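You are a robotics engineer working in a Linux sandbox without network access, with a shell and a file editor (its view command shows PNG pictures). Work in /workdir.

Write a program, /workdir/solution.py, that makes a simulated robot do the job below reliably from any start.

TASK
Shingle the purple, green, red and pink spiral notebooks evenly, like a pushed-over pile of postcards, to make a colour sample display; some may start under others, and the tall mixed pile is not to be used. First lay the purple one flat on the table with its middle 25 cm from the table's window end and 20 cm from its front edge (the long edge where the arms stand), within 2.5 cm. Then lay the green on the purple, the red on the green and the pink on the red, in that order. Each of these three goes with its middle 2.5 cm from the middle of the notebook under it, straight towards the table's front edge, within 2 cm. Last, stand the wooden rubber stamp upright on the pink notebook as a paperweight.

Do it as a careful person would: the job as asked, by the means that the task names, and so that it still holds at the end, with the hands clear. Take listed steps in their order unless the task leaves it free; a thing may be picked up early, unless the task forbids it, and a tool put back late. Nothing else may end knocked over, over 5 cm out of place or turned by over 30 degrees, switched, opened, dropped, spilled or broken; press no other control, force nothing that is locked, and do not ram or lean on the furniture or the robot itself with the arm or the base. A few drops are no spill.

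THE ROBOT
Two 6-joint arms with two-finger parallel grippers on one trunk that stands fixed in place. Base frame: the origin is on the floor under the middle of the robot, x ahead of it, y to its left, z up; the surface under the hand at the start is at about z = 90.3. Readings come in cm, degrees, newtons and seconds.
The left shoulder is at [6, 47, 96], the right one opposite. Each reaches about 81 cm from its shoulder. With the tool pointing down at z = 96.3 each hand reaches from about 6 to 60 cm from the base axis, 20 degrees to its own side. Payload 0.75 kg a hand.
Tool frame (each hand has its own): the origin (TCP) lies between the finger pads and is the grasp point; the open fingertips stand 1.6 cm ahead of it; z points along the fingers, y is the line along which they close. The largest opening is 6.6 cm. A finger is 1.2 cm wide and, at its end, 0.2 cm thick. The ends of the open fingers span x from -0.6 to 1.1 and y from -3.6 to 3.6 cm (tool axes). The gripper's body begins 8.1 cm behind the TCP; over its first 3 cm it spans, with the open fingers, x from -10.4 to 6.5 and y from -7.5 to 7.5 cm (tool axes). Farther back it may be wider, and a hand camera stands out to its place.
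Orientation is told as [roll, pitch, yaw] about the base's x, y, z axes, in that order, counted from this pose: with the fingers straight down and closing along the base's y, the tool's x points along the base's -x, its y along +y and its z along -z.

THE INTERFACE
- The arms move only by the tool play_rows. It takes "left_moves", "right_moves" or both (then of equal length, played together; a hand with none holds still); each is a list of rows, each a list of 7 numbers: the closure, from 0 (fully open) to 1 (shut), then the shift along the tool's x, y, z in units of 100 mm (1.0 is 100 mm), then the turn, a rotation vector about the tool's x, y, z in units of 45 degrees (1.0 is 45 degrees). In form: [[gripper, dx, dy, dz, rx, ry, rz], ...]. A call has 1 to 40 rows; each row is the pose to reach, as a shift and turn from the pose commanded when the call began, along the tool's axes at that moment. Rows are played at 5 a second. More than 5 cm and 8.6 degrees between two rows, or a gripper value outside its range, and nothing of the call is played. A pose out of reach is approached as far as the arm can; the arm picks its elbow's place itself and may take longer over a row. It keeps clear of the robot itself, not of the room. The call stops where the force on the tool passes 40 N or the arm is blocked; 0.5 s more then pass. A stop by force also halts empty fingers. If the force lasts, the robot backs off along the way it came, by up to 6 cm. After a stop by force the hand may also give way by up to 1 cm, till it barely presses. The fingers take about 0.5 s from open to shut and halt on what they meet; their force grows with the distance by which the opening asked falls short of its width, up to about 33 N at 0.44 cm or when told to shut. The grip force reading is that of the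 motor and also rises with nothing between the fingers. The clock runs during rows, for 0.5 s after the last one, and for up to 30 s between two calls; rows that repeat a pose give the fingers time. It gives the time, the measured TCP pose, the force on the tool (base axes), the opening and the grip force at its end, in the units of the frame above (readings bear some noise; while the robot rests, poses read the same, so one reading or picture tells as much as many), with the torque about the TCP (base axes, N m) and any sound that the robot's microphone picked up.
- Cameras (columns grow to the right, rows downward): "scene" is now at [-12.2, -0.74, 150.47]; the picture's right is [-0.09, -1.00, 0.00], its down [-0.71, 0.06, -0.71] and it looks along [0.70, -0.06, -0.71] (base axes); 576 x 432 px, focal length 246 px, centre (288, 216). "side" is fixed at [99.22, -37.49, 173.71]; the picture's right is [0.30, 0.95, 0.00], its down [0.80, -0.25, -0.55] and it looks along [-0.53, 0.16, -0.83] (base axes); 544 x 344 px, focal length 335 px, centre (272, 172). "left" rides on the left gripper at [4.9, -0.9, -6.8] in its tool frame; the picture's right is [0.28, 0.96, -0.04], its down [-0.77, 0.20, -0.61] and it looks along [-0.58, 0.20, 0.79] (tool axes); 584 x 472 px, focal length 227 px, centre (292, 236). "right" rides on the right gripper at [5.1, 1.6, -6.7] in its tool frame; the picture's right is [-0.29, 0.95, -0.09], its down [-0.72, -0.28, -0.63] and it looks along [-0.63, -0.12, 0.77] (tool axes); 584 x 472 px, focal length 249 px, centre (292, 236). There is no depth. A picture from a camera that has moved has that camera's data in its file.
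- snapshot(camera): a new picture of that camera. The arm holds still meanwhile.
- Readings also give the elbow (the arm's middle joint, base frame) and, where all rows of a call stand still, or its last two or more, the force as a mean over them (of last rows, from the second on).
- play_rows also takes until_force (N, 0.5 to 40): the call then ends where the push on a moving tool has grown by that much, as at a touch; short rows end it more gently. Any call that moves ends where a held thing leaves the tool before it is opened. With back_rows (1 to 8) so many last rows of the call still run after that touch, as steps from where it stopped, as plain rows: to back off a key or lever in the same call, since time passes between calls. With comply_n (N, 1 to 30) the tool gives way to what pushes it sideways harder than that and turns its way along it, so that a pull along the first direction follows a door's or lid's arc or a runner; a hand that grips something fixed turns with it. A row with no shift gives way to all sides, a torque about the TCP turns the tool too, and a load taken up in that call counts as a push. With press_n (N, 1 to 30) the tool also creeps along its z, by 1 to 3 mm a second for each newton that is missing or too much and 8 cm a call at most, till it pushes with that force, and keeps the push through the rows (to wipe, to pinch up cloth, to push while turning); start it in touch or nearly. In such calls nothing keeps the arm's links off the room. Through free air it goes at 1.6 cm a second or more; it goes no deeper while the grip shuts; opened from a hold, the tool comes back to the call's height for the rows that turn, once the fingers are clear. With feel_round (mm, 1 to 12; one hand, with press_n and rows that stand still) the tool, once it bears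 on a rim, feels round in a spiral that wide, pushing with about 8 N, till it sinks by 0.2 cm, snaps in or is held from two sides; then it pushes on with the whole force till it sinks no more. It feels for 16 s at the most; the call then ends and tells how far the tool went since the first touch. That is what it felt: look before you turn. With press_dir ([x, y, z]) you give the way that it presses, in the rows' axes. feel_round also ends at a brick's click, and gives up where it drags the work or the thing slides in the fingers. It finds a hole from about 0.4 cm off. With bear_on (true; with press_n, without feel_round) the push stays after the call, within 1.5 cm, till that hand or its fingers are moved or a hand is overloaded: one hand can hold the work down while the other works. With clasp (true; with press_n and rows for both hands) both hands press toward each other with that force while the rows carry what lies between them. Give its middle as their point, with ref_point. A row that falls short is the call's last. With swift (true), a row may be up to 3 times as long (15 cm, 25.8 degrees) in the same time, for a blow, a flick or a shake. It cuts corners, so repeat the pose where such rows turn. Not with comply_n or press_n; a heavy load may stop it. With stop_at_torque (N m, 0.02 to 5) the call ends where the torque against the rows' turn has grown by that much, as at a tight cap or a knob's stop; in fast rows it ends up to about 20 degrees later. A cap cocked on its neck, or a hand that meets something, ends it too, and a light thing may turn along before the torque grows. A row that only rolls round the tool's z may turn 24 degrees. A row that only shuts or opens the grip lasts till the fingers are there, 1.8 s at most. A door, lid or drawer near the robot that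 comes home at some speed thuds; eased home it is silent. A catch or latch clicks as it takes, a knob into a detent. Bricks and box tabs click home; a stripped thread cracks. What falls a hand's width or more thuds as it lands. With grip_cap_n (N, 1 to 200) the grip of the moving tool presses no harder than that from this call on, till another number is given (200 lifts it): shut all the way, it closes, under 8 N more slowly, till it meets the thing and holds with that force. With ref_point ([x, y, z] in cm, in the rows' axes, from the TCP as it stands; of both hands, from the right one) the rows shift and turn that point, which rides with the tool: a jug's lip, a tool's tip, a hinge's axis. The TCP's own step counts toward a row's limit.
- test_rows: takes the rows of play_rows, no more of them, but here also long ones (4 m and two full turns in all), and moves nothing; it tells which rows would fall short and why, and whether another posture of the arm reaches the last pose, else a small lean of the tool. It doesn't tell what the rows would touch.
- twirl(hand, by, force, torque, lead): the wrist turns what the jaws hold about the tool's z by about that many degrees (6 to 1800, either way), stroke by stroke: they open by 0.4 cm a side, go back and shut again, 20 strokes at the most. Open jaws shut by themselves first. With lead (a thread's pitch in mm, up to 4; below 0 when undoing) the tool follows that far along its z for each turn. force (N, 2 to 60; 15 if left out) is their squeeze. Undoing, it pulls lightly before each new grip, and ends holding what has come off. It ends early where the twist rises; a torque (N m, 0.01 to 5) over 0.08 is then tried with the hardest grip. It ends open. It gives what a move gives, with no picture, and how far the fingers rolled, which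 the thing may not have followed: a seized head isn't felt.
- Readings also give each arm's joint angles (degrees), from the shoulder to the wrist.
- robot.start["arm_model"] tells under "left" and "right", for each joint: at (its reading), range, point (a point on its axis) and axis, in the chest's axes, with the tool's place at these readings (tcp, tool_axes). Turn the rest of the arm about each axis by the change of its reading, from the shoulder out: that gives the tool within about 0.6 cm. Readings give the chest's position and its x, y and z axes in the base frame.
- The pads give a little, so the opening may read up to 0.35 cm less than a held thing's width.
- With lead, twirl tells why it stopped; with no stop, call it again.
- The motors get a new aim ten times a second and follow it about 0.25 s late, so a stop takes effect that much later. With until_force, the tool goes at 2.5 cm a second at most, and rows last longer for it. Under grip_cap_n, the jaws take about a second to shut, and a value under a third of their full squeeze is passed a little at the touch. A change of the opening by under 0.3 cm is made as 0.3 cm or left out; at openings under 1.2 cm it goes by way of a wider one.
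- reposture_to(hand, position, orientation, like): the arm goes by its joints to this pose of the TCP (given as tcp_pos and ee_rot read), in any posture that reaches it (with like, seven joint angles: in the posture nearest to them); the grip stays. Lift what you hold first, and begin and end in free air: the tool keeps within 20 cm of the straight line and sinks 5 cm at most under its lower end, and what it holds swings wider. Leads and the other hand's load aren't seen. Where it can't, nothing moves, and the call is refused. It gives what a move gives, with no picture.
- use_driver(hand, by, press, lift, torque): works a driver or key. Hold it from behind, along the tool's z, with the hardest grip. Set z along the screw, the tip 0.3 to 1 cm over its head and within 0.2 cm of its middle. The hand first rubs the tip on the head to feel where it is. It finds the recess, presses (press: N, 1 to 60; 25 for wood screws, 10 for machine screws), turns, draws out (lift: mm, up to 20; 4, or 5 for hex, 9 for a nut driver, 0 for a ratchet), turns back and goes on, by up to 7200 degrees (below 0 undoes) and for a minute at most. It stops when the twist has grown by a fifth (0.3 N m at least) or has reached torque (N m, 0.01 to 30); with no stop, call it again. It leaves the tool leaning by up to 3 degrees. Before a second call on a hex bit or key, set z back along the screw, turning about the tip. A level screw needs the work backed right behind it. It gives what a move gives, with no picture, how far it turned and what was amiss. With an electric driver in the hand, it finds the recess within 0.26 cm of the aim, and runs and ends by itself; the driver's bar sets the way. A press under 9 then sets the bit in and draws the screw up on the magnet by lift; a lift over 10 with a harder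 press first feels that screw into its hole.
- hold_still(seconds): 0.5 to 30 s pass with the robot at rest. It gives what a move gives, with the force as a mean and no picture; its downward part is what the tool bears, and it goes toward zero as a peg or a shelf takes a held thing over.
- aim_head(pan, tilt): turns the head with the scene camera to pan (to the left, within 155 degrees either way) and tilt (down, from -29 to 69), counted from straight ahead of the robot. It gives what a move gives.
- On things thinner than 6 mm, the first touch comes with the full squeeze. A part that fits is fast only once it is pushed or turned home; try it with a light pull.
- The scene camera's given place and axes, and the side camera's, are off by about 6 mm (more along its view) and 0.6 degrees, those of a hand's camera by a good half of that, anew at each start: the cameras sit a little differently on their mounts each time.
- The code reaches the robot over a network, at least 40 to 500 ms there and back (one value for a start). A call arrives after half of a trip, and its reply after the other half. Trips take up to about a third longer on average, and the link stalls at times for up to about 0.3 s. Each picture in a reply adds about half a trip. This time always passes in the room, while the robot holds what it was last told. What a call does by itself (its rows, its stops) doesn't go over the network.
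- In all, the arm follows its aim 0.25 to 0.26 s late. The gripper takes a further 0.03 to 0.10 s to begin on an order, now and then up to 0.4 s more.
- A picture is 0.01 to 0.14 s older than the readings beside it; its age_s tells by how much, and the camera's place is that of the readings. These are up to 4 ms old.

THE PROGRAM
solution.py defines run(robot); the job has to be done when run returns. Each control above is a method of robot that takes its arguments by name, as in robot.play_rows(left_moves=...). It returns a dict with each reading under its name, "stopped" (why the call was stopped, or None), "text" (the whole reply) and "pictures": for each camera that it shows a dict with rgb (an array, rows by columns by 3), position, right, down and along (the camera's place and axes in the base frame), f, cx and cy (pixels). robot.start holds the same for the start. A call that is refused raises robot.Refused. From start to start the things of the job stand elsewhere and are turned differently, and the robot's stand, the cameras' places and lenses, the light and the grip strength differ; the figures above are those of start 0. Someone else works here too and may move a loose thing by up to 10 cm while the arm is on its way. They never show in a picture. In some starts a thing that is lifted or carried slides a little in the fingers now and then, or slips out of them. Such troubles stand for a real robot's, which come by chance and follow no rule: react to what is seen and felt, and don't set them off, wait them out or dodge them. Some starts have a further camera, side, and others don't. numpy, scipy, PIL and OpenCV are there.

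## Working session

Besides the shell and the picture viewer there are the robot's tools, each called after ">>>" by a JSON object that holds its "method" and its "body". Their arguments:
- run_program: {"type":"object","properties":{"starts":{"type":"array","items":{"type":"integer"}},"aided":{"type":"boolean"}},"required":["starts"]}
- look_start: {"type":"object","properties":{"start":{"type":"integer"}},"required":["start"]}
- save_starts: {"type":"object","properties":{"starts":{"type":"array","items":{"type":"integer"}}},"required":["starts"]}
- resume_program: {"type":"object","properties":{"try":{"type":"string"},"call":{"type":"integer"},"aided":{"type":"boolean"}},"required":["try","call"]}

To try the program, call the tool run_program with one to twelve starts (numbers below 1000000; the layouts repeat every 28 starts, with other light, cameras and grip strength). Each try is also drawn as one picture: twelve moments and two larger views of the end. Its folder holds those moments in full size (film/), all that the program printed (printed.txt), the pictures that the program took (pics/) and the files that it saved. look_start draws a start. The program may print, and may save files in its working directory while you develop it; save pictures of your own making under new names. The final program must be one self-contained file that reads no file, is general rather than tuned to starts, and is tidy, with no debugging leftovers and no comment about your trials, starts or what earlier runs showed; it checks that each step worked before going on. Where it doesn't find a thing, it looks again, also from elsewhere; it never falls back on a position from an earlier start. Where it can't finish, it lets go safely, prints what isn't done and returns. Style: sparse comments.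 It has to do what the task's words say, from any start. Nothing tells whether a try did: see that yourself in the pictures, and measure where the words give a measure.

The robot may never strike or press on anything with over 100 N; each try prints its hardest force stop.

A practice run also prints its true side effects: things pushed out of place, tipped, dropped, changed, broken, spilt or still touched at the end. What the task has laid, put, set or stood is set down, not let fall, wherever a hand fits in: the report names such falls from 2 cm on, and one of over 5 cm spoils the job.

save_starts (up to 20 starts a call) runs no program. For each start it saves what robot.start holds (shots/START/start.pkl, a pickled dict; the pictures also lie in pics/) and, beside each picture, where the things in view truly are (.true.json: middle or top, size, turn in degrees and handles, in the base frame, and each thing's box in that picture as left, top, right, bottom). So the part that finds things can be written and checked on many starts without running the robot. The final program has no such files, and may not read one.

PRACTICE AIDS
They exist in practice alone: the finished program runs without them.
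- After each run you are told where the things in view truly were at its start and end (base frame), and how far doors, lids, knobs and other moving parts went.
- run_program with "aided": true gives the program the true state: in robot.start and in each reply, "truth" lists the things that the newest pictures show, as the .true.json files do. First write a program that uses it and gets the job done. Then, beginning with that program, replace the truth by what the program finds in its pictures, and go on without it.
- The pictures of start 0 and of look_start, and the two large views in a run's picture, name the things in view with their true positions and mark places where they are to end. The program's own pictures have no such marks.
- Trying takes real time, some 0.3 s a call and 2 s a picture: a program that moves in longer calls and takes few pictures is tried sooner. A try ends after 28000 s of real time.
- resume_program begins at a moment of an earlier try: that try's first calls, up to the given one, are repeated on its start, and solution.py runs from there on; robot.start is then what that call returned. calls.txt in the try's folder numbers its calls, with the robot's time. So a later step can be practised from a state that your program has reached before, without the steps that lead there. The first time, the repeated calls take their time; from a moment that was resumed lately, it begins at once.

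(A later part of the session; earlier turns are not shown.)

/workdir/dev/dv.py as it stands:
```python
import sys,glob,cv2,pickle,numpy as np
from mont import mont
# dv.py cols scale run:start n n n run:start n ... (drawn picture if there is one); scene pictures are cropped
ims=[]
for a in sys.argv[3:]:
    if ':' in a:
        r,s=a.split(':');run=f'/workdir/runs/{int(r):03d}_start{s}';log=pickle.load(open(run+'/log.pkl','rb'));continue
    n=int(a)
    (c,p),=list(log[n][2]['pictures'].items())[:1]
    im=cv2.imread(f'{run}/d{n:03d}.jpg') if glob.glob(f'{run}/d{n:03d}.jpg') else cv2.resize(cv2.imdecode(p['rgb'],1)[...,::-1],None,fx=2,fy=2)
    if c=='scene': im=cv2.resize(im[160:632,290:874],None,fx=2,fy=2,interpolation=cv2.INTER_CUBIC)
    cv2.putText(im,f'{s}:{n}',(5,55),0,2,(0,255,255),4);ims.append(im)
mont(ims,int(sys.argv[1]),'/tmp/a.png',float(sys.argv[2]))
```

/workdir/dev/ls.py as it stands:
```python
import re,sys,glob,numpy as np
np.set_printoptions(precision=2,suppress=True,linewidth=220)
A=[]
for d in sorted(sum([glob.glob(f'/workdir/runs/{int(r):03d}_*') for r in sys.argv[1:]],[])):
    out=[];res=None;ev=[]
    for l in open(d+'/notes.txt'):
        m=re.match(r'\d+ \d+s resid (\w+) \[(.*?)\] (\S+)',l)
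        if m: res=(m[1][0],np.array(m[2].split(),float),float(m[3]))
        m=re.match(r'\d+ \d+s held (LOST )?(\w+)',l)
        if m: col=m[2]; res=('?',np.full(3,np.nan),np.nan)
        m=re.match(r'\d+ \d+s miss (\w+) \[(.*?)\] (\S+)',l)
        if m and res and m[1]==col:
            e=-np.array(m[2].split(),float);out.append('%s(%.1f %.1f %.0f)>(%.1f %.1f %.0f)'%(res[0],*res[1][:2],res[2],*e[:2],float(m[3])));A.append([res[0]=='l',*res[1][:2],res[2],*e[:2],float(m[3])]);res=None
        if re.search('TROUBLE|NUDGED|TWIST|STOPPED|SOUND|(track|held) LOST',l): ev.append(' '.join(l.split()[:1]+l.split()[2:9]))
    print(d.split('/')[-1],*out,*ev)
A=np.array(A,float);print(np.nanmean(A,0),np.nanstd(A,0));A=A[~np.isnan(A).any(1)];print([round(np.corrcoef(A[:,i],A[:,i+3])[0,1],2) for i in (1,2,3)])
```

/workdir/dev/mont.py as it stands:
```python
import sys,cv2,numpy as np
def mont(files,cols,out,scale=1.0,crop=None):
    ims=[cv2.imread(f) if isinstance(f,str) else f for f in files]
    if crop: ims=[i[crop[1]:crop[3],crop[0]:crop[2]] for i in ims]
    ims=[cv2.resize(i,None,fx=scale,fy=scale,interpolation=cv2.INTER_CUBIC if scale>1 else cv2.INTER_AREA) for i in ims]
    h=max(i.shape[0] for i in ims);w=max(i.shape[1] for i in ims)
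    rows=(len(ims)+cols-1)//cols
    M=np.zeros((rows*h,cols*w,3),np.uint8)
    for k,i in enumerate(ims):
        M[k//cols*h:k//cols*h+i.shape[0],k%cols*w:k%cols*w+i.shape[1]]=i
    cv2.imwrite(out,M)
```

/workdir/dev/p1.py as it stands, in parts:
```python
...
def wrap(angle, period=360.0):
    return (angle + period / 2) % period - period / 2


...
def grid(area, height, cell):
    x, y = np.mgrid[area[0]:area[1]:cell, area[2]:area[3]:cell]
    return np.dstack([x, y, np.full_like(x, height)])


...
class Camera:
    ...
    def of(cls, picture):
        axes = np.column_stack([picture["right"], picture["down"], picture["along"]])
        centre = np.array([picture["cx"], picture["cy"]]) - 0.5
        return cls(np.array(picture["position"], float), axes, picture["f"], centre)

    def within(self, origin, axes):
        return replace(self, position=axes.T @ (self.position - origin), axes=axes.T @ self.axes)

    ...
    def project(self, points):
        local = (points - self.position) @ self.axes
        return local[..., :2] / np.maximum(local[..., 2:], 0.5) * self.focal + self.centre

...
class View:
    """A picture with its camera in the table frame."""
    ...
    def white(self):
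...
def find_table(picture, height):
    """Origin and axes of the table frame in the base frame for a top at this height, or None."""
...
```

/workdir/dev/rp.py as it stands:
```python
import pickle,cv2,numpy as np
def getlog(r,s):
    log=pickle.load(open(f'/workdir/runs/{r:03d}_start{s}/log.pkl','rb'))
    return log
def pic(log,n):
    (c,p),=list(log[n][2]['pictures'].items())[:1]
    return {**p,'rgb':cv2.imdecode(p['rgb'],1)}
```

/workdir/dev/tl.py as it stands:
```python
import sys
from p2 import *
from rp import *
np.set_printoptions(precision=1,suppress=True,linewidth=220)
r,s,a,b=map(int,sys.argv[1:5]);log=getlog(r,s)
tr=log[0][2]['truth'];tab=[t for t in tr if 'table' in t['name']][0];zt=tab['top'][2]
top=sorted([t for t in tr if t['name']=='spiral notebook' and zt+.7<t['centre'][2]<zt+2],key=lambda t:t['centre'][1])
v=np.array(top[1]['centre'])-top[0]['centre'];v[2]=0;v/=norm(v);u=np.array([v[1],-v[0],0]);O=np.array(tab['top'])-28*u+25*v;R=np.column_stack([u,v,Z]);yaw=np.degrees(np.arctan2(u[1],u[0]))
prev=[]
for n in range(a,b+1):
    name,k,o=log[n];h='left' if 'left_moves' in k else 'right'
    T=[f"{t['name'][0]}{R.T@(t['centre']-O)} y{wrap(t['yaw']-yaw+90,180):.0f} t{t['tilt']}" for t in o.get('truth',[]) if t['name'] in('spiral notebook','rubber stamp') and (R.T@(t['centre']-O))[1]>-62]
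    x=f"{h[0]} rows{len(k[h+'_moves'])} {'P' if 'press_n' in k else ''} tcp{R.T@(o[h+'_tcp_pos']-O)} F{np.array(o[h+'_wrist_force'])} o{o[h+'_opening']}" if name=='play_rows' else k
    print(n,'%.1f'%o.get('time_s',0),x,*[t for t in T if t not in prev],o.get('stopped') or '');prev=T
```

>>> {"method": "run_program", "body": {"starts": [15,16,17,19,20,22], "aided": true}}

```text
start 15: the program ran to its end; ended at 292 s after 190 calls; force stops 0; side effects: none; picture: runs/013_start15/film.png
truly, at the start (base frame, cm): spiral notebook middle [37.2, -17.6, 90.9], turned -86.0 degrees; packing table window end top [52.1, -3.3, 89.7], turned -86.0 degrees; spiral notebook middle [38.7, -17.5, 90.1], turned -86.0 degrees; spiral notebook middle [35.1, 9.3, 90.9], turned -86.0 degrees; spiral notebook middle [36.6, 9.7, 90.1], turned -86.0 degrees; rubber stamp middle [64.9, -15.7, 93.6], turned 79.0 degrees; notebook cover middle [35.1, 9.4, 91.3], turned to -0.0 degrees (shut 0.0, open 185.0); notebook cover middle [36.6, 9.6, 90.5], turned to -0.0 degrees (shut 0.0, open 185.0); notebook cover middle [37.2, -17.5, 91.3], turned to -0.0 degrees (shut 0.0, open 185.0); notebook cover middle [38.7, -17.4, 90.5], turned to -0.0 degrees (shut 0.0, open 185.0); ink pad middle [66.4, 3.5, 90.5], turned -111.0 degrees; tape end middle [39.1, -50.8, 100.3], its own corners [[34.6, -50.0, 98.6], [34.8, -52.4, 98.6], [43.5, -51.7, 102.3], [43.3, -49.3, 102.3]], 100% lying open; tape reel middle [44.4, -50.5, 97.1], turned to 0.1 degrees (shut 0.0, open 360.0); tape dispenser middle [42.4, -50.6, 94.3], turned -86.0 degrees
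truly, at the end (base frame, cm): spiral notebook middle [44.1, -3.6, 90.1], turned -85.0 degrees; packing table window end top [52.1, -3.3, 89.7], turned -86.0 degrees; spiral notebook middle [42.2, -3.7, 90.9], turned -86.0 degrees; spiral notebook middle [40.2, -3.9, 91.7], turned -84.0 degrees; spiral notebook middle [37.9, -3.9, 92.5], turned -83.0 degrees; rubber stamp middle [39.2, -4.5, 96.8], turned 103.0 degrees; tape end middle [39.1, -50.8, 100.3], its own corners [[34.6, -50.0, 98.6], [34.8, -52.4, 98.6], [43.5, -51.7, 102.3], [43.3, -49.3, 102.3]], 100% lying open; tape reel middle [44.4, -50.5, 97.1], turned to 0.1 degrees (shut 0.0, open 360.0); tape dispenser middle [42.4, -50.6, 94.3], turned -86.0 degrees; wrapping film sheet middle [43.1, -74.5, 89.8], its own corners [[29.7, -58.2, 89.8], [30.8, -91.6, 89.8], [56.4, -90.8, 89.8], [55.3, -57.4, 89.8]], 100% lying open; wrapping film sheet middle [43.2, -74.6, 89.8], its own corners [[29.7, -58.4, 89.8], [31.1, -91.8, 89.8], [56.6, -90.8, 89.8], [55.3, -57.4, 89.8]], 100% lying open; notebook cover middle [38.0, -4.1, 92.9], turned to -0.0 degrees (shut 0.0, open 185.0); wrapping film sheet middle [43.3, -74.8, 89.8], its own corners [[29.7, -58.7, 89.8], [31.3, -92.1, 89.8], [56.9, -90.9, 89.8], [55.3, -57.5, 89.8]], 100% lying open; notebook cover middle [65.6, -51.7, 94.5], turned to -0.0 degrees (shut 0.0, open 185.0); spiral notebook middle [65.6, -51.5, 94.1], turned -79.0 degrees; spiral notebook middle [65.5, -52.4, 93.3], turned -79.0 degrees
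truly, parts that move: notebook cover turns from 0 (shut) to 185 (open) degrees: -0 at the start, -0 to -0 on the way, -0 at the end; notebook cover turns from 0 (shut) to 185 (open) degrees: -0 at the start, -0 to -0 on the way, -0 at the end; notebook cover turns from 0 (shut) to 185 (open) degrees: -0 at the start, -0 to -0 on the way, -0 at the end; notebook cover turns from 0 (shut) to 185 (open) degrees: -0 at the start, -0 to -0 on the way, -0 at the end; tape reel turns from 0 (shut) to 360 (open) degrees: 0.1 at the start, 0.1 to 0.1 on the way, 0.1 at the end; nipper handle turns from 0 (shut) to 16 (open) degrees: -0 at the start, -0 to -0 on the way, -0 at the end; notebook cover turns from 0 (shut) to 185 (open) degrees: -0 at the start, -0 to -0 on the way, -0 at the end; notebook cover turns from 0 (shut) to 185 (open) degrees: -0 at the start, -0 to -0 on the way, -0 at the end
Done.

start 16: the program ran to its end; ended at 320 s after 208 calls; force stops 0; side effects: none; picture: runs/013_start16/film.png
truly, at the start (base frame, cm): spiral notebook middle [38.5, -24.5, 91.3], turned -87.0 degrees; packing table window end top [53.7, -10.5, 90.2], turned -87.0 degrees; spiral notebook middle [40.0, -24.4, 90.5], turned -87.0 degrees; spiral notebook middle [37.0, 2.5, 91.3], turned -87.0 degrees; spiral notebook middle [38.5, 2.9, 90.5], turned -87.0 degrees; rubber stamp middle [59.4, -17.9, 94.1], turned -161.0 degrees; notebook cover middle [37.0, 2.7, 91.7], turned to -0.0 degrees (shut 0.0, open 185.0); notebook cover middle [38.5, 2.7, 90.9], turned to -0.0 degrees (shut 0.0, open 185.0); notebook cover middle [38.5, -24.3, 91.7], turned to -0.0 degrees (shut 0.0, open 185.0); notebook cover middle [40.0, -24.2, 90.9], turned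 to -0.0 degrees (shut 0.0, open 185.0); tape end middle [39.5, -57.7, 100.8], its own corners [[35.1, -56.7, 99.1], [35.2, -59.1, 99.1], [43.9, -58.7, 102.7], [43.8, -56.3, 102.7]], 100% lying open; tape reel middle [44.9, -57.5, 97.6], turned to 0.1 degrees (shut 0.0, open 360.0); tape dispenser middle [42.9, -57.5, 94.8], turned -87.0 degrees; wire nippers middle [66.8, -44.7, 90.7], turned -36.0 degrees; nipper handle middle [69.1, -48.2, 90.7], turned to -0.0 degrees (shut 0.0, open 16.0); notebook cover middle [66.0, -59.2, 94.9], turned to -0.0 degrees (shut 0.0, open 185.0)
truly, at the end (base frame, cm): spiral notebook middle [45.5, -10.9, 90.5], turned -86.0 degrees; packing table window end top [53.7, -10.5, 90.2], turned -87.0 degrees; spiral notebook middle [43.2, -10.8, 91.3], turned -85.0 degrees; spiral notebook middle [40.7, -11.0, 92.1], turned -87.0 degrees; spiral notebook middle [38.0, -10.8, 92.9], turned -86.0 degrees; rubber stamp middle [39.9, -11.1, 97.3], turned -143.0 degrees; tape reel middle [44.9, -57.5, 97.6], turned to 0.1 degrees (shut 0.0, open 360.0); tape dispenser middle [42.9, -57.5, 94.8], turned -87.0 degrees; notebook cover middle [38.0, -11.0, 93.3], turned to -0.0 degrees (shut 0.0, open 185.0); notebook cover middle [40.6, -10.8, 92.5], turned to -0.0 degrees (shut 0.0, open 185.0); notebook cover middle [43.2, -10.6, 91.7], turned to -0.0 degrees (shut 0.0, open 185.0); notebook cover middle [45.5, -10.7, 90.9], turned to -0.0 degrees (shut 0.0, open 185.0); wire nippers middle [66.8, -44.7, 90.7], turned -36.0 degrees
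truly, parts that move: notebook cover turns from 0 (shut) to 185 (open) degrees: -0 at the start, -0 to -0 on the way, -0 at the end; notebook cover turns from 0 (shut) to 185 (open) degrees: -0 at the start, -0 to -0 on the way, -0 at the end; notebook cover turns from 0 (shut) to 185 (open) degrees: -0 at the start, -0 to -0 on the way, -0 at the end; notebook cover turns from 0 (shut) to 185 (open) degrees: -0 at the start, -0 to -0 on the way, -0 at the end; tape reel turns from 0 (shut) to 360 (open) degrees: 0.1 at the start, 0.1 to 0.1 on the way, 0.1 at the end; nipper handle turns from 0 (shut) to 16 (open) degrees: -0 at the start, -0 to -0 on the way, -0 at the end; notebook cover turns from 0 (shut) to 185 (open) degrees: -0 at the start, -0 to -0 on the way, -0 at the end; notebook cover turns from 0 (shut) to 185 (open) degrees: -0 at the start, -0 to -0 on the way, -0 at the end
Done.

start 17: the program ran to its end; ended at 193 s after 154 calls; force stops 0; side effects: none; picture: runs/013_start17/film.png
truly, at the start (base frame, cm): spiral notebook middle [40.7, -19.0, 90.3], turned -87.0 degrees; packing table window end top [56.1, -5.1, 89.2], turned -87.0 degrees; spiral notebook middle [42.2, -18.9, 89.5], turned -87.0 degrees; spiral notebook middle [39.5, 8.0, 90.3], turned -87.0 degrees; spiral notebook middle [40.9, 8.4, 89.5], turned -87.0 degrees; rubber stamp middle [57.6, -21.9, 93.0], turned 65.0 degrees; notebook cover middle [40.7, -18.8, 90.7], turned to -0.0 degrees (shut 0.0, open 185.0); notebook cover middle [42.2, -18.8, 89.9], turned to -0.0 degrees (shut 0.0, open 185.0); notebook cover middle [39.4, 8.1, 90.7], turned to -0.0 degrees (shut 0.0, open 185.0); notebook cover middle [40.9, 8.2, 89.9], turned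 to -0.0 degrees (shut 0.0, open 185.0); tape reel middle [46.9, -52.0, 96.5], turned to 0.1 degrees (shut 0.0, open 360.0); tape dispenser middle [44.9, -52.1, 93.7], turned -88.0 degrees; ink pad middle [69.0, 6.3, 90.0], turned -117.0 degrees; nipper handle middle [65.4, -40.2, 89.7], turned to -0.0 degrees (shut 0.0, open 16.0)
truly, at the end (base frame, cm): spiral notebook middle [45.7, -5.5, 89.5], turned -84.0 degrees; packing table window end top [56.1, -5.1, 89.2], turned -87.0 degrees; spiral notebook middle [43.9, -5.9, 90.3], turned -87.0 degrees; spiral notebook middle [39.5, 8.0, 90.3], turned -87.0 degrees; spiral notebook middle [40.9, 8.4, 89.5], turned -87.0 degrees; rubber stamp middle [57.6, -21.9, 93.0], turned 65.0 degrees; notebook cover middle [40.9, 8.2, 89.9], turned to -0.0 degrees (shut 0.0, open 185.0); notebook cover middle [39.4, 8.1, 90.7], turned to -0.0 degrees (shut 0.0, open 185.0); notebook cover middle [45.7, -5.3, 89.9], turned to -0.0 degrees (shut 0.0, open 185.0); notebook cover middle [43.9, -5.7, 90.7], turned to -0.0 degrees (shut 0.0, open 185.0); ink pad middle [69.0, 6.3, 90.0], turned -117.0 degrees; marker pen middle [74.7, -19.0, 90.1], turned -68.0 degrees
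truly, parts that move: notebook cover turns from 0 (shut) to 185 (open) degrees: -0 at the start, -0 to -0 on the way, -0 at the end; notebook cover turns from 0 (shut) to 185 (open) degrees: -0 at the start, -0 to -0 on the way, -0 at the end; notebook cover turns from 0 (shut) to 185 (open) degrees: -0 at the start, -0 to -0 on the way, -0 at the end; notebook cover turns from 0 (shut) to 185 (open) degrees: -0 at the start, -0 to -0 on the way, -0 at the end; tape reel turns from 0 (shut) to 360 (open) degrees: 0.1 at the start, 0.1 to 0.1 on the way, 0.1 at the end; nipper handle turns from 0 (shut) to 16 (open) degrees: -0 at the start, -0 to -0 on the way, -0 at the end; notebook cover turns from 0 (shut) to 185 (open) degrees: -0 at the start, -0 to -0 on the way, -0 at the end; notebook cover turns from 0 (shut) to 185 (open) degrees: -0 at the start, -0 to -0 on the way, -0 at the end
Setback: the green notebook is not where it was
Setback: the green notebook is not where it was
Setback: the green notebook is not where it was
Setback: the green notebook is not where it was
Setback: the green notebook is not where it was
Setback: the green notebook is not where it was
Setback: the green notebook is not where it was
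Setback: the green notebook is not where it was
Setback: the green notebook is not where it was
Setback: the green notebook is not where it was
Not done: laying the green notebook, laying the red notebook, laying the pink notebook, standing the stamp on top.

start 19: the program ran to its end; ended at 330 s after 195 calls; force stops 0; side effects: none; picture: runs/013_start19/film.png
truly, at the start (base frame, cm): spiral notebook middle [36.6, -25.4, 90.8], turned -94.0 degrees; packing table window end top [53.6, -13.5, 89.7], turned -94.0 degrees; spiral notebook middle [38.1, -25.6, 90.0], turned -94.0 degrees; spiral notebook middle [38.7, 1.5, 90.8], turned -94.0 degrees; spiral notebook middle [40.3, 1.7, 90.0], turned -94.0 degrees; rubber stamp middle [66.2, -37.1, 93.6], turned 8.0 degrees; notebook cover middle [38.8, 1.7, 91.2], turned to -0.0 degrees (shut 0.0, open 185.0); notebook cover middle [40.3, 1.5, 90.4], turned to -0.0 degrees (shut 0.0, open 185.0); notebook cover middle [36.7, -25.3, 91.2], turned to -0.0 degrees (shut 0.0, open 185.0); notebook cover middle [38.1, -25.4, 90.4], turned to -0.0 degrees (shut 0.0, open 185.0); tape end middle [33.4, -58.5, 100.2], its own corners [[29.1, -57.0, 98.5], [28.9, -59.4, 98.5], [37.5, -60.1, 102.2], [37.7, -57.7, 102.2]], 100% lying open; tape reel middle [38.7, -59.0, 97.0], turned to 0.1 degrees (shut 0.0, open 360.0); tape dispenser middle [36.7, -58.8, 94.3], turned -95.0 degrees; wire nippers middle [57.8, -47.2, 90.2], turned -122.0 degrees; nipper handle middle [54.6, -49.8, 90.2], turned to -0.0 degrees (shut 0.0, open 16.0)
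truly, at the end (base frame, cm): spiral notebook middle [45.7, -12.5, 90.0], turned -94.0 degrees; packing table window end top [53.6, -13.5, 89.7], turned -94.0 degrees; spiral notebook middle [43.3, -12.0, 90.8], turned -95.0 degrees; spiral notebook middle [41.4, -12.1, 91.6], turned -91.0 degrees; spiral notebook middle [39.1, -11.8, 92.4], turned -91.0 degrees; rubber stamp middle [40.0, -12.8, 96.8], turned 43.0 degrees; tape end middle [33.4, -58.5, 100.2], its own corners [[29.1, -57.0, 98.5], [28.9, -59.4, 98.5], [37.5, -60.1, 102.2], [37.7, -57.7, 102.2]], 100% lying open; tape reel middle [38.7, -59.0, 97.0], turned to 0.1 degrees (shut 0.0, open 360.0); tape dispenser middle [36.7, -58.8, 94.3], turned -95.0 degrees; nipper handle middle [54.6, -49.8, 90.2], turned to -0.0 degrees (shut 0.0, open 16.0); wire nippers middle [57.8, -47.2, 90.2], turned -122.0 degrees; notebook cover middle [39.1, -12.0, 92.8], turned to -0.0 degrees (shut 0.0, open 185.0); notebook cover middle [41.4, -11.9, 92.0], turned to -0.0 degrees (shut 0.0, open 185.0); notebook cover middle [59.4, -63.5, 94.4], turned to -0.0 degrees (shut 0.0, open 185.0); spiral notebook middle [59.4, -63.3, 94.0], turned -88.0 degrees; notebook cover middle [59.2, -63.9, 93.6], turned to -0.0 degrees (shut 0.0, open 185.0)
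truly, parts that move: notebook cover turns from 0 (shut) to 185 (open) degrees: -0 at the start, -0 to -0 on the way, -0 at the end; notebook cover turns from 0 (shut) to 185 (open) degrees: -0 at the start, -0 to -0 on the way, -0 at the end; notebook cover turns from 0 (shut) to 185 (open) degrees: -0 at the start, -0 to -0 on the way, -0 at the end; notebook cover turns from 0 (shut) to 185 (open) degrees: -0 at the start, -0 to -0 on the way, -0 at the end; tape reel turns from 0 (shut) to 360 (open) degrees: 0.1 at the start, 0.1 to 0.1 on the way, 0.1 at the end; nipper handle turns from 0 (shut) to 16 (open) degrees: -0 at the start, -0 to -0 on the way, -0 at the end; notebook cover turns from 0 (shut) to 185 (open) degrees: -0 at the start, -0 to -0 on the way, -0 at the end; notebook cover turns from 0 (shut) to 185 (open) degrees: -0 at the start, -0 to -0 on the way, -0 at the end
Done.

start 20: the program ran to its end; ended at 278 s after 167 calls; force stops 0; side effects: none; picture: runs/013_start20/film.png
truly, at the start (base frame, cm): spiral notebook middle [39.2, -16.2, 90.2], turned -97.0 degrees; packing table window end top [56.7, -5.0, 89.1], turned -97.0 degrees; spiral notebook middle [40.7, -16.4, 89.4], turned -97.0 degrees; spiral notebook middle [42.5, 10.6, 90.2], turned -97.0 degrees; spiral notebook middle [44.0, 10.8, 89.4], turned -97.0 degrees; rubber stamp middle [60.8, -12.8, 93.0], turned -157.0 degrees; notebook cover middle [39.3, -16.0, 90.6], turned to -0.0 degrees (shut 0.0, open 185.0); notebook cover middle [40.7, -16.2, 89.8], turned to -0.0 degrees (shut 0.0, open 185.0); notebook cover middle [42.5, 10.8, 90.6], turned to -0.0 degrees (shut 0.0, open 185.0); notebook cover middle [44.0, 10.6, 89.8],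 turned to -0.0 degrees (shut 0.0, open 185.0); tape reel middle [39.9, -49.8, 96.4], turned to 0.1 degrees (shut 0.0, open 360.0); tape dispenser middle [37.9, -49.5, 93.7], turned -97.0 degrees; nipper handle middle [62.0, -43.8, 89.6], turned to -0.0 degrees (shut 0.0, open 16.0); wire nippers middle [66.0, -42.5, 89.6], turned -142.0 degrees; spiral notebook middle [60.4, -55.0, 93.4], turned -91.0 degrees; notebook cover middle [60.4, -55.2, 93.8], turned to -0.0 degrees (shut 0.0, open 185.0)
truly, at the end (base frame, cm): spiral notebook middle [48.7, -3.0, 89.4], turned -97.0 degrees; packing table window end top [56.7, -5.0, 89.1], turned -97.0 degrees; spiral notebook middle [46.7, -1.8, 90.2], turned -98.0 degrees; spiral notebook middle [33.6, 12.3, 90.2], turned -97.0 degrees; spiral notebook middle [37.8, 11.8, 89.4], turned -97.0 degrees; rubber stamp middle [60.8, -12.8, 93.0], turned -157.0 degrees; tape end middle [34.5, -49.1, 99.6], its own corners [[30.3, -47.4, 97.9], [30.0, -49.8, 97.9], [38.6, -50.8, 101.6], [38.9, -48.5, 101.6]], 100% lying open; tape reel middle [39.9, -49.8, 96.4], turned to 0.1 degrees (shut 0.0, open 360.0); tape dispenser middle [37.9, -49.5, 93.7], turned -97.0 degrees; notebook cover middle [33.6, 12.5, 90.6], turned to -0.0 degrees (shut 0.0, open 185.0); wrapping film sheet middle [33.8, -73.1, 89.1], its own corners [[23.9, -54.5, 89.1], [18.4, -87.4, 89.1], [43.6, -91.7, 89.1], [49.2, -58.7, 89.1]], 100% lying open; wrapping film sheet middle [33.8, -73.2, 89.1], its own corners [[23.8, -54.7, 89.1], [18.6, -87.7, 89.1], [43.9, -91.7, 89.1], [49.1, -58.7, 89.1]], 100% lying open; wrapping film sheet middle [33.9, -73.4, 89.1], its own corners [[23.8, -55.0, 89.1], [18.7, -88.0, 89.1], [44.1, -91.9, 89.1], [49.1, -58.9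, 89.1]], 100% lying open; notebook cover middle [37.8, 11.6, 89.8], turned to -0.0 degrees (shut 0.0, open 185.0); notebook cover middle [57.8, -61.5, 94.6], turned to -0.0 degrees (shut 0.0, open 185.0); notebook cover middle [60.4, -55.2, 93.8], turned to -0.0 degrees (shut 0.0, open 185.0)
truly, parts that move: notebook cover turns from 0 (shut) to 185 (open) degrees: -0 at the start, -0 to -0 on the way, -0 at the end; notebook cover turns from 0 (shut) to 185 (open) degrees: -0 at the start, -0 to -0 on the way, -0 at the end; notebook cover turns from 0 (shut) to 185 (open) degrees: -0 at the start, -0 to -0 on the way, -0 at the end; notebook cover turns from 0 (shut) to 185 (open) degrees: -0 at the start, -0 to -0 on the way, -0 at the end; tape reel turns from 0 (shut) to 360 (open) degrees: 0.1 at the start, 0.1 to 0.1 on the way, 0.1 at the end; nipper handle turns from 0 (shut) to 16 (open) degrees: -0 at the start, -0 to -0 on the way, -0 at the end; notebook cover turns from 0 (shut) to 185 (open) degrees: -0 at the start, -0 to -0 on the way, -0 at the end; notebook cover turns from 0 (shut) to 185 (open) degrees: -0 at the start, -0 to -0 on the way, -0 at the end
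Setback: the red notebook is not where it was
Setback: the red notebook is not where it was
Setback: the red notebook is not where it was
Setback: the red notebook is not where it was
Setback: the red notebook is not where it was
Setback: the red notebook is not where it was
Setback: the red notebook is not where it was
Setback: the red notebook is not where it was
Setback: the red notebook is not where it was
Setback: the red notebook is not where it was
Not done: laying the red notebook, laying the pink notebook, standing the stamp on top.

start 22: the program ran to its end; ended at 389 s after 246 calls; force stops 0; side effects: none; picture: runs/013_start22/film.png
truly, at the start (base frame, cm): spiral notebook middle [35.7, -20.5, 91.6], turned -90.0 degrees; packing table window end top [51.6, -7.2, 90.5], turned -90.0 degrees; spiral notebook middle [37.2, -20.5, 90.8], turned -90.0 degrees; spiral notebook middle [35.5, 6.5, 91.6], turned -90.0 degrees; spiral notebook middle [37.0, 6.9, 90.8], turned -90.0 degrees; rubber stamp middle [63.7, -27.8, 94.4], turned -153.0 degrees; notebook cover middle [35.5, 6.7, 92.0], turned to -0.0 degrees (shut 0.0, open 185.0); notebook cover middle [37.0, 6.7, 91.2], turned to -0.0 degrees (shut 0.0, open 185.0); notebook cover middle [35.7, -20.3, 92.0], turned to -0.0 degrees (shut 0.0, open 185.0); notebook cover middle [37.2, -20.3, 91.2], turned to -0.0 degrees (shut 0.0, open 185.0); tape end middle [35.3, -53.8, 101.0], its own corners [[30.9, -52.6, 99.3], [30.9, -55.0, 99.3], [39.6, -55.0, 103.0], [39.6, -52.6, 103.0]], 100% lying open; tape reel middle [40.6, -53.8, 97.8], turned to 0.1 degrees (shut 0.0, open 360.0); tape dispenser middle [38.6, -53.8, 95.1], turned -90.0 degrees; wire nippers middle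 [57.7, -44.9, 91.0], turned -64.0 degrees; ink pad middle [71.2, 6.1, 91.3], turned -108.0 degrees
truly, at the end (base frame, cm): spiral notebook middle [43.6, -6.8, 90.8], turned -91.0 degrees; packing table window end top [51.6, -7.2, 90.5], turned -90.0 degrees; spiral notebook middle [41.6, -6.1, 91.6], turned -91.0 degrees; spiral notebook middle [39.2, -5.8, 92.4], turned -88.0 degrees; spiral notebook middle [37.1, -5.5, 93.2], turned -91.0 degrees; rubber stamp middle [63.7, -27.8, 94.4], turned -153.0 degrees; tape end middle [35.3, -53.8, 101.0], its own corners [[30.9, -52.6, 99.3], [30.9, -55.0, 99.3], [39.6, -55.0, 103.0], [39.6, -52.6, 103.0]], 100% lying open; tape reel middle [40.6, -53.8, 97.8], turned to 0.1 degrees (shut 0.0, open 360.0); tape dispenser middle [38.6, -53.8, 95.1], turned -90.0 degrees; wire nippers middle [57.7, -44.9, 91.0], turned -64.0 degrees; nipper handle middle [58.2, -49.0, 91.0], turned to -0.0 degrees (shut 0.0, open 16.0); notebook cover middle [37.1, -5.7, 93.6], turned to -0.0 degrees (shut 0.0, open 185.0); notebook cover middle [39.2, -5.6, 92.8], turned to -0.0 degrees (shut 0.0, open 185.0); notebook cover middle [61.7, -56.5, 95.2], turned to -0.0 degrees (shut 0.0, open 185.0); spiral notebook middle [61.6, -56.3, 94.8], turned -83.0 degrees; notebook cover middle [61.5, -56.9, 94.4], turned to -0.0 degrees (shut 0.0, open 185.0)
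truly, parts that move: notebook cover turns from 0 (shut) to 185 (open) degrees: -0 at the start, -0 to -0 on the way, -0 at the end; notebook cover turns from 0 (shut) to 185 (open) degrees: -0 at the start, -0 to -0 on the way, -0 at the end; notebook cover turns from 0 (shut) to 185 (open) degrees: -0 at the start, -0 to -0 on the way, -0 at the end; notebook cover turns from 0 (shut) to 185 (open) degrees: -0 at the start, -0 to -0 on the way, -0 at the end; tape reel turns from 0 (shut) to 360 (open) degrees: 0.1 at the start, 0.1 to 0.1 on the way, 0.1 at the end; nipper handle turns from 0 (shut) to 16 (open) degrees: -0 at the start, -0 to -0 on the way, -0 at the end; notebook cover turns from 0 (shut) to 185 (open) degrees: -0 at the start, -0 to -0 on the way, -0 at the end; notebook cover turns from 0 (shut) to 185 (open) degrees: -0 at the start, -0 to -0 on the way, -0 at the end
Setback: the purple notebook is not where it was
Setback: the purple notebook is not where it was
Setback: the purple notebook is not where it was
Setback: the pink notebook is not where it was
Setback: the pink notebook is not where it was
Setback: the pink notebook is not where it was
Setback: the pink notebook is not where it was
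Setback: the pink notebook is not where it was
Setback: the pink notebook is not where it was
Setback: the pink notebook is not where it was
Not done: laying the pink notebook, standing the stamp on top.
```

```bash
cd /workdir/dev && for s in 17 20 22; do grep -B1 TROUBLE ../runs/013_start$s/notes.txt | grep align | awk 'NR<=2||NR==4||NR==5' | tr -s ' '; done; python3 ls.py 13 | cut -c1-150
```

```text
96 144s align right green [-0.49 -0.01 -0.08 -0.05 0.79 0.17] [0.4 0. 0. 0. 0. 0. 0. 0. ]
102 149s align right green [-0.47 -0. -0.09 -0.02 0.75 0.06] [0.2 0. 0. 0. 0. 0. 0. 0. ]
114 159s align right green [-0.38 -0. -0.1 0.03 0.53 -0.11] [0.05 0. 0. 0. 0. 0. 0. 0. ]
120 164s align right green [0. 0. 0. 0. 0. 0.] [0. 0. 0. 0. 0. 0. 0. 0.]
120 181s align left red [-0.6 0.28 2.56 -5.53 -3.57 -1.16] [0.75 0. 0.8 0. 0.6 0. 0.75 0.3 ]
125 191s align left red [ -4.74 0. 0.47 -5.64 -12.8 -0.77] [0.8 0. 0.6 0. 0.05 0. 0.2 0. ]
135 211s align left red [ 0.35 0.17 0.87 -0.4 -7.09 4.58] [0.3 0.45 0.45 0. 0.1 0. 0.2 0. ]
140 221s align left red [-0.52 0.01 2.43 -5.02 -3.8 -0.93] [0.6 0. 0.7 0. 0.5 0. 0.55 0. ]
37 55s align right purple [ 0.04 3.65 0.06 -11.78 2.43 -20.15] [0.95 0.05 0.2 0.3 0.55 0. 0.4 0.05]
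42 66s align right purple [ 0.23 3.56 -0.18 -11.39 1.99 -19.37] [1. 0.05 0.15 0.25 0.55 0. 0.4 0.05]
214 338s align right pink [ 1.59 0.02 0.62 -2.42 -3.22 -13.57] [0. 1. 1. 0.6 0. 0.1 0.7 0.1]
219 346s align right pink [ 1.85 0. 0.57 -2.04 -2.48 -13.53] [0. 1. 1. 0.6 0. 0.05 0.7 0.1 ]
013_start15 r(0.4 0.2 -0)>(0.3 0.1 -0) r(0.3 0.2 -1)>(0.5 0.1 -1) r(0.3 0.0 0)>(0.4 -0.1 1) r(0.8 -0.2 -0)>(0.1 -0.1 2)
013_start16 r(0.2 0.2 1)>(-0.3 0.1 2) r(0.0 0.1 1)>(0.1 0.2 1) r(-0.0 -0.0 -0)>(0.1 -0.1 0) r(-0.1 0.1 1)>(-0.3 0.0 2) 183 NUDGED right tip [ 6.32 -24
013_start17 r(0.4 0.3 1)>(0.4 -0.2 4) r(0.3 0.0 0)>(1.0 -0.3 1) 91 NUDGED right tip [ 23.77 -25.36 1.64] 96 TROUBLE the green notebook is not where 10
013_start19 r(0.1 0.3 1)>(0.3 0.2 2) r(0.1 0.2 -1)>(-0.1 0.3 -1) r(0.4 0.0 2)>(0.6 -0.2 3) r(0.3 -0.3 1)>(0.5 -0.3 1)
013_start20 r(0.6 0.5 0)>(0.1 0.8 1) r(0.7 0.6 0)>(0.2 1.0 -1) 120 TROUBLE the red notebook is not where 125 TROUBLE the red notebook is not where 130
013_start22 r(0.5 0.5 0)>(-0.2 0.6 -2) r(0.4 0.5 1)>(0.4 0.8 -1) r(0.2 0.1 4)>(-0.5 0.2 2) r(0.4 -0.3 -1)>(-0.2 0.0 0) 37 TROUBLE the purple notebook 
[0.   0.32 0.15 0.55 0.16 0.16 0.85] [0.   0.23 0.25 1.06 0.35 0.37 1.41]
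[np.float64(0.23), np.float64(0.81), np.float64(0.55)]
```

```bash
cd /workdir/dev && python3 dv.py 3 0.45 13:17 96 13:20 120 13:22 37 214 212 13:17 94; sed -n '/^8[4-9] /,/^96 /p' ../runs/013_start17/notes.txt | tr -s ' ' | cut -c1-160; python3 tl.py 13 17 87 93 | tr -s ' ' | cut -c1-150;  grep -E "^(11[0-9]) " ../runs/013_start20/notes.txt | grep -v green| tr -s ' ' | cut -c1-160; grep -E "^(2[5-9]|3[0-7]|5[0-2]|21[0-4]) " ../runs/013_start22/notes.txt | grep -E "bias|locate|truth|align"| tr -s ' ' | cut -c1-160
```

```text
87 133.7 r rows9 tcp[ 24. -26.2 2.5] F[22. 17.2 7.2] o0.0 s[ 18.4 -25.1 0.3] y3 t0 s[ 17. -25.4 1.1] y0 t0 s[ 12. -11.2 1.1] y0 t0 s[ 13.4 -10.8 0.3] 
88 134.6 r rows1 tcp[ 23.2 -26.2 2.5] F[19.8 14.7 4.8] o0.0 s[ 17.6 -24.9 0.3] y3 t0 s[ 16.1 -25.3 1.1] y0 t0 
89 135.4 r rows1 tcp[ 23. -26.1 2.5] F[-3.1 -4.9 -3.5] o0.0 s[ 15.9 -25.3 1.1] y0 t0 
90 136.4 r rows1 tcp[ 22.9 -26. 3. ] F[-13.4 -13.3 -5.2] o0.0 s[ 15.8 -25.3 1.1] y0 t0 
91 137.3 r rows1 tcp[ 23.1 -25.9 3.3] F[-7.9 -5.4 -0.3] o0.0 
92 139.5 r rows8 tcp[ 25.7 -25.9 6.6] F[-16.5 -14.5 -8.5] o0.0 
93 140.7 r rows12 tcp[ 25.7 -26.1 15.7] F[-12.9 -9.4 -4.2] o0.0 
110 164s align left red [ 0.05 -0.05 0.05 0.06 -0.3 -0.32] [1. 1. 1. 1. 0.7 1. 1. 1. ]
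110 164s bias [ 0.97 -0.27 -1.06] [ 6.48 -1.76 -2.7 ] [ 44.9 -9.8 0. 103.1 5.5 57.2 0.6]
113 170s pressed left tip [ 18.18 -11.84 0.78] F [ 1.2 -2.4 7. ] open 0.0
114 170s track red [ 8.84 -10.95 1.6 ] 358.75 [0. 1. 1. 1. 1. 1. 1. 1.] err [ 0.01 -0.12 0.1 ] -1.27
115 172s dragged left tip [ 12.39 -11.82 0.7 ] F [ 13. -10.8 9.3] open 0.0
118 176s truth s[ 3. -10.7 1.1] y0 t0 s[ 7.2 -10.6 0.3] y0 t0
118 176s locate red [ 2.97 -10.71 1.6 ] 359.19 [0.6 1. 1. 1. 1. 1. 1. 1. ] err [ 0.01 -0.05 0.1 ] -0.83
25 36s truth s[ 5.6 -38.9 1.1] y-0 t0 s[ 7.3 -38.8 0.3] y-0 t0
25 36s locate purple [ 5.59 -38.57 1.6 ] -0.23 [1. 1. 1. 1. 1. 1. 1. 1.] err [-0.01 0.36 0.1 ] 0.2
27 39s align right purple [-0.03 0.06 -0.05 -0.18 0.25 0.07] [1. 0.95 0.7 1. 1. 1. 1. 1. ]
27 39s bias [ 0.15 -0.29 -0.52] [ 3.76 4.23 -2.55] [ 51.3 -33.2 0. 120.5 -6.9 66.2 3. ]
35 50s truth s[ 2.5 -39.3 1.1] y-0 t0 s[ 4.5 -39. 0.3] y-0 t0
35 50s locate purple [ 2.44 -38.99 1.6 ] -0.49 [1. 1. 1. 1. 1. 1. 1. 1.] err [-0.05 0.32 0.1 ] -0.07
37 55s align right purple [ 0.04 3.65 0.06 -11.78 2.43 -20.15] [0.95 0.05 0.2 0.3 0.55 0. 0.4 0.05]
50 81s locate purple [ 2.43 -38.98 1.6 ] -0.6 [1. 1. 1. 1. 1. 1. 1. 1.] err [-0.06 0.33 0.1 ] -0.18
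52 86s align right purple [ 0.52 -1.86 -1. -3.24 -0.37 -2.14] [1. 1. 0.75 0.95 1. 1. 0.85 1. ]
52 86s bias [ 0.67 -2.15 -1.52] [ 0.62 3.71 -4.79] [109.8 -5. 0. 133. -62.7 91.5 39.8]
212 334s truth s[ 13.5 -23.2 2.7] y-1 t0
212 334s locate pink [ 17.72 -24.07 3.2 ] 167.12 [0. 0.35 0.95 0.5 0.05 0. 0.85 1. ] err [ 2.11 -0.57 0.9 ] -14.46
214 338s align right pink [ 1.59 0.02 0.62 -2.42 -3.22 -13.57] [0. 1. 1. 0.6 0. 0.1 0.7 0.1]
```

View /tmp/a.png

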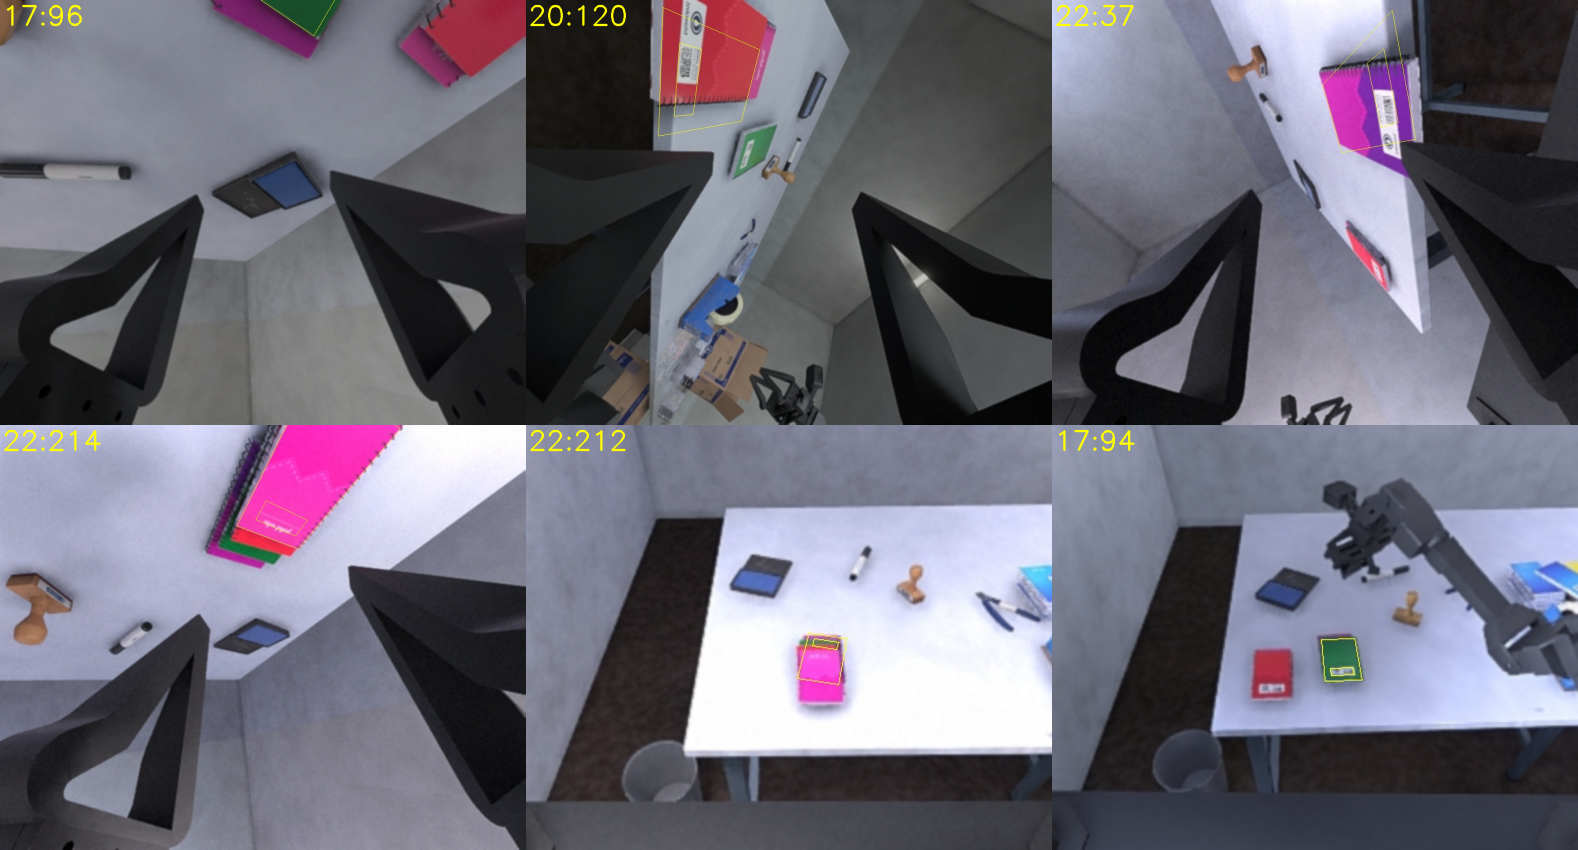

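```bash
cd /workdir/dev && python3 - <<'E'
from rp import *
log=getlog(13,17)
for n in (92,93,95):
    t=log[n][2]['text'].splitlines();print(n,[l for l in t if not l.startswith(('left_','chest','head','right_w','right_ft','right_op','right_gr','right_el'))],log[n][2]['stopped'])
print(log[93][2].keys())
E
cat > t20.py <<'E'
from p2 import *
from rp import *
import glob,re,sys
for d in sorted(glob.glob(sys.argv[1])):
    r,s=map(int,re.findall(r'\d+',d));log=getlog(r,s);fr=find_table(pic(log,4),90.);S={}
    for l in open(d+'/notes.txt'):
        m=re.match(r'(\d+) \d+s (locate) (\w+) \[(.*?)\] (\S+)',l)
        if not m or m[3]=='green' or 'scene' not in log[int(m[1])][2]['pictures']: continue
        n,c=int(m[1]),m[3];t=np.array(m[4].split(),float)
        p=pic(log,n);v=View(p['rgb'],Camera.of(p).within(*fr));hue,ch=v.hue_and_chroma
        for nm,a,b in ([('vio',-2,-.5),('mag',2,5)] if c=='purple' else [(c,-2,4)]):
            px=v.camera.project(grid((a,b,-2.5,2.6),0,.5)+t).reshape(-1,2).round().astype(int)
            H=wrap(hue[px[:,1],px[:,0]]-340)+340;C=ch[px[:,1],px[:,0]];k=C>.2;R=(v.rgb/v.white)[px[:,1],px[:,0],0]
            if k.sum()>10: S.setdefault(nm,[]).append([*np.percentile(H[k],[25,75]),np.median(R[k])])
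    print(s,*[f"{k} {np.min(v,0)[0]:.0f}-{np.max(v,0)[1]:.0f} R{np.median(v,0)[2]:.2f} |" for k,v in S.items()],v.white.round())
E
python3 t20.py '../runs/01[123]*'; python3 t20.py '../runs/00[89]*'
```

```text
92 ['time_s: 139.5', 'right_tcp_pos: [53.89, -6.09, 95.83]', 'right_ee_rot: [1.3, -24.5, 39.2]', 'right_joint angles: [40.2, 42.6, 0.0, 47.5, 1.0, 65.5, 0.4]', "right joints allow a turn about the tool's z of: [170.0, -170.0]"] None
93 ['time_s: 140.7', 'right_tcp_pos: [53.88, -6.28, 104.87]', 'right_ee_rot: [1.3, -25.5, 39.5]', 'right_joint angles: [40.1, 50.2, 0.0, 15.7, 1.0, 88.6, 0.4]', 'right hand out of reach, approached as far as the arm can: row 2 (row 2: the arm is stretched; short by 1.2 cm and 0.0 degrees)', "right joints allow a turn about the tool's z of: [170.0, -170.0]"] None
95 ['time_s: 143.5', 'right_tcp_pos: [53.6, -5.27, 103.71]', 'right_ee_rot: [1.1, -25.3, 40.6]', 'right_joint angles: [40.9, 51.0, 0.0, 16.4, 1.0, 87.3, 0.2]', 'right hand out of reach, approached as far as the arm can: row 1 (row 1: the arm is stretched; short by 2.7 cm and 3.0 degrees)', "right joints allow a turn about the tool's z of: [170.0, -170.0]"] None
dict_keys(['stopped', 'text', 'time_s', 'left_tcp_pos', 'left_ee_rot', 'left_wrist_force', 'left_ft_torque', 'left_opening', 'left_grasp_force', 'left_joint angles', 'left_elbow', 'right_tcp_pos', 'right_ee_rot', 'right_wrist_force', 'right_ft_torque', 'right_opening', 'right_grasp_force', 'right_joint angles', 'right_elbow', 'right hand out of reach, approached as far as the arm can', "right joints allow a turn about the tool's z of", 'chest position', 'chest axes', 'head pan, tilt', 'truth', 'pictures'])
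21 vio 290-303 R0.66 | mag 324-327 R1.13 | red 357-359 R1.41 | pink 335-337 R1.42 | [157. 163. 189.]
9 vio 288-303 R0.76 | mag 322-324 R1.18 | red 354-388 R1.35 | pink 333-335 R1.45 | [142. 143. 164.]
11 vio 280-292 R0.73 | mag 311-313 R1.14 | red 344-346 R1.17 | pink 317-320 R1.16 | [181. 187. 210.]
12 vio 286-294 R0.73 | mag 318-320 R1.19 | red 350-352 R1.39 | pink 327-329 R1.39 | [183. 192. 210.]
13 vio 293-310 R0.67 | mag 322-324 R1.05 | red 355-358 R1.20 | pink 329-332 R1.21 | [200. 188. 209.]
14 vio 287-300 R0.74 | mag 318-319 R1.19 | red 349-351 R1.27 | pink 322-325 R1.26 | [195. 194. 201.]
15 vio 291-301 R0.78 | mag 322-325 R1.23 | red 354-356 R1.44 | pink 331-334 R1.44 | [177. 174. 191.]
16 vio 277-283 R0.65 | mag 308-309 R0.99 | red 346-348 R1.04 | pink 311-316 R1.03 | [231. 233. 246.]
17 vio 288-302 R0.71 | mag 322-329 R1.10 | [157. 162. 195.]
19 vio 280-291 R0.74 | mag 312-315 R1.18 | red 347-348 R1.33 | pink 322-324 R1.33 | [190. 217. 238.]
20 vio 287-304 R0.72 | mag 318-319 R1.17 | red 349-351 R1.37 | [185. 200. 235.]
22 vio 289-298 R0.81 | mag 317-319 R1.23 | red 348-350 R1.23 | pink 316-343 R1.21 | [206. 209. 241.]
1 vio 295-306 R0.78 | mag 326-327 R1.14 | red 357-358 R1.28 | pink 335-336 R1.35 | [176. 179. 188.]
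2 vio 293-297 R0.73 | mag 330-331 R1.16 | [139. 148. 159.]
3 vio 289-293 R0.70 | mag 326-328 R1.06 | red 354-355 R1.16 | [183. 192. 230.]
4 vio 289-295 R0.75 | mag 320-320 R1.13 | red 350-352 R1.24 | pink 321-323 R1.23 | [206. 195. 213.]
10 vio 279-285 R0.78 | mag 316-317 R1.18 | red 348-349 R1.25 | pink 323-325 R1.25 | [202. 231. 240.]
5 vio 281-286 R0.78 | mag 315-315 R1.19 | red 354-355 R1.28 | pink 321-324 R1.26 | [202. 213. 226.]
6 vio 291-301 R0.80 | mag 329-331 R1.22 | red 352-353 R1.32 | pink 332-334 R1.32 | [138. 142. 182.]
7 vio 288-293 R0.62 | mag 319-319 R1.07 | red 352-353 R1.42 | pink 330-331 R1.41 | [175. 173. 200.]
8 vio 283-286 R0.72 | mag 316-317 R1.13 | red 349-350 R1.20 | pink 319-321 R1.20 | [211. 210. 233.]
9 vio 288-297 R0.76 | mag 323-324 R1.17 | [142. 142. 163.]
```

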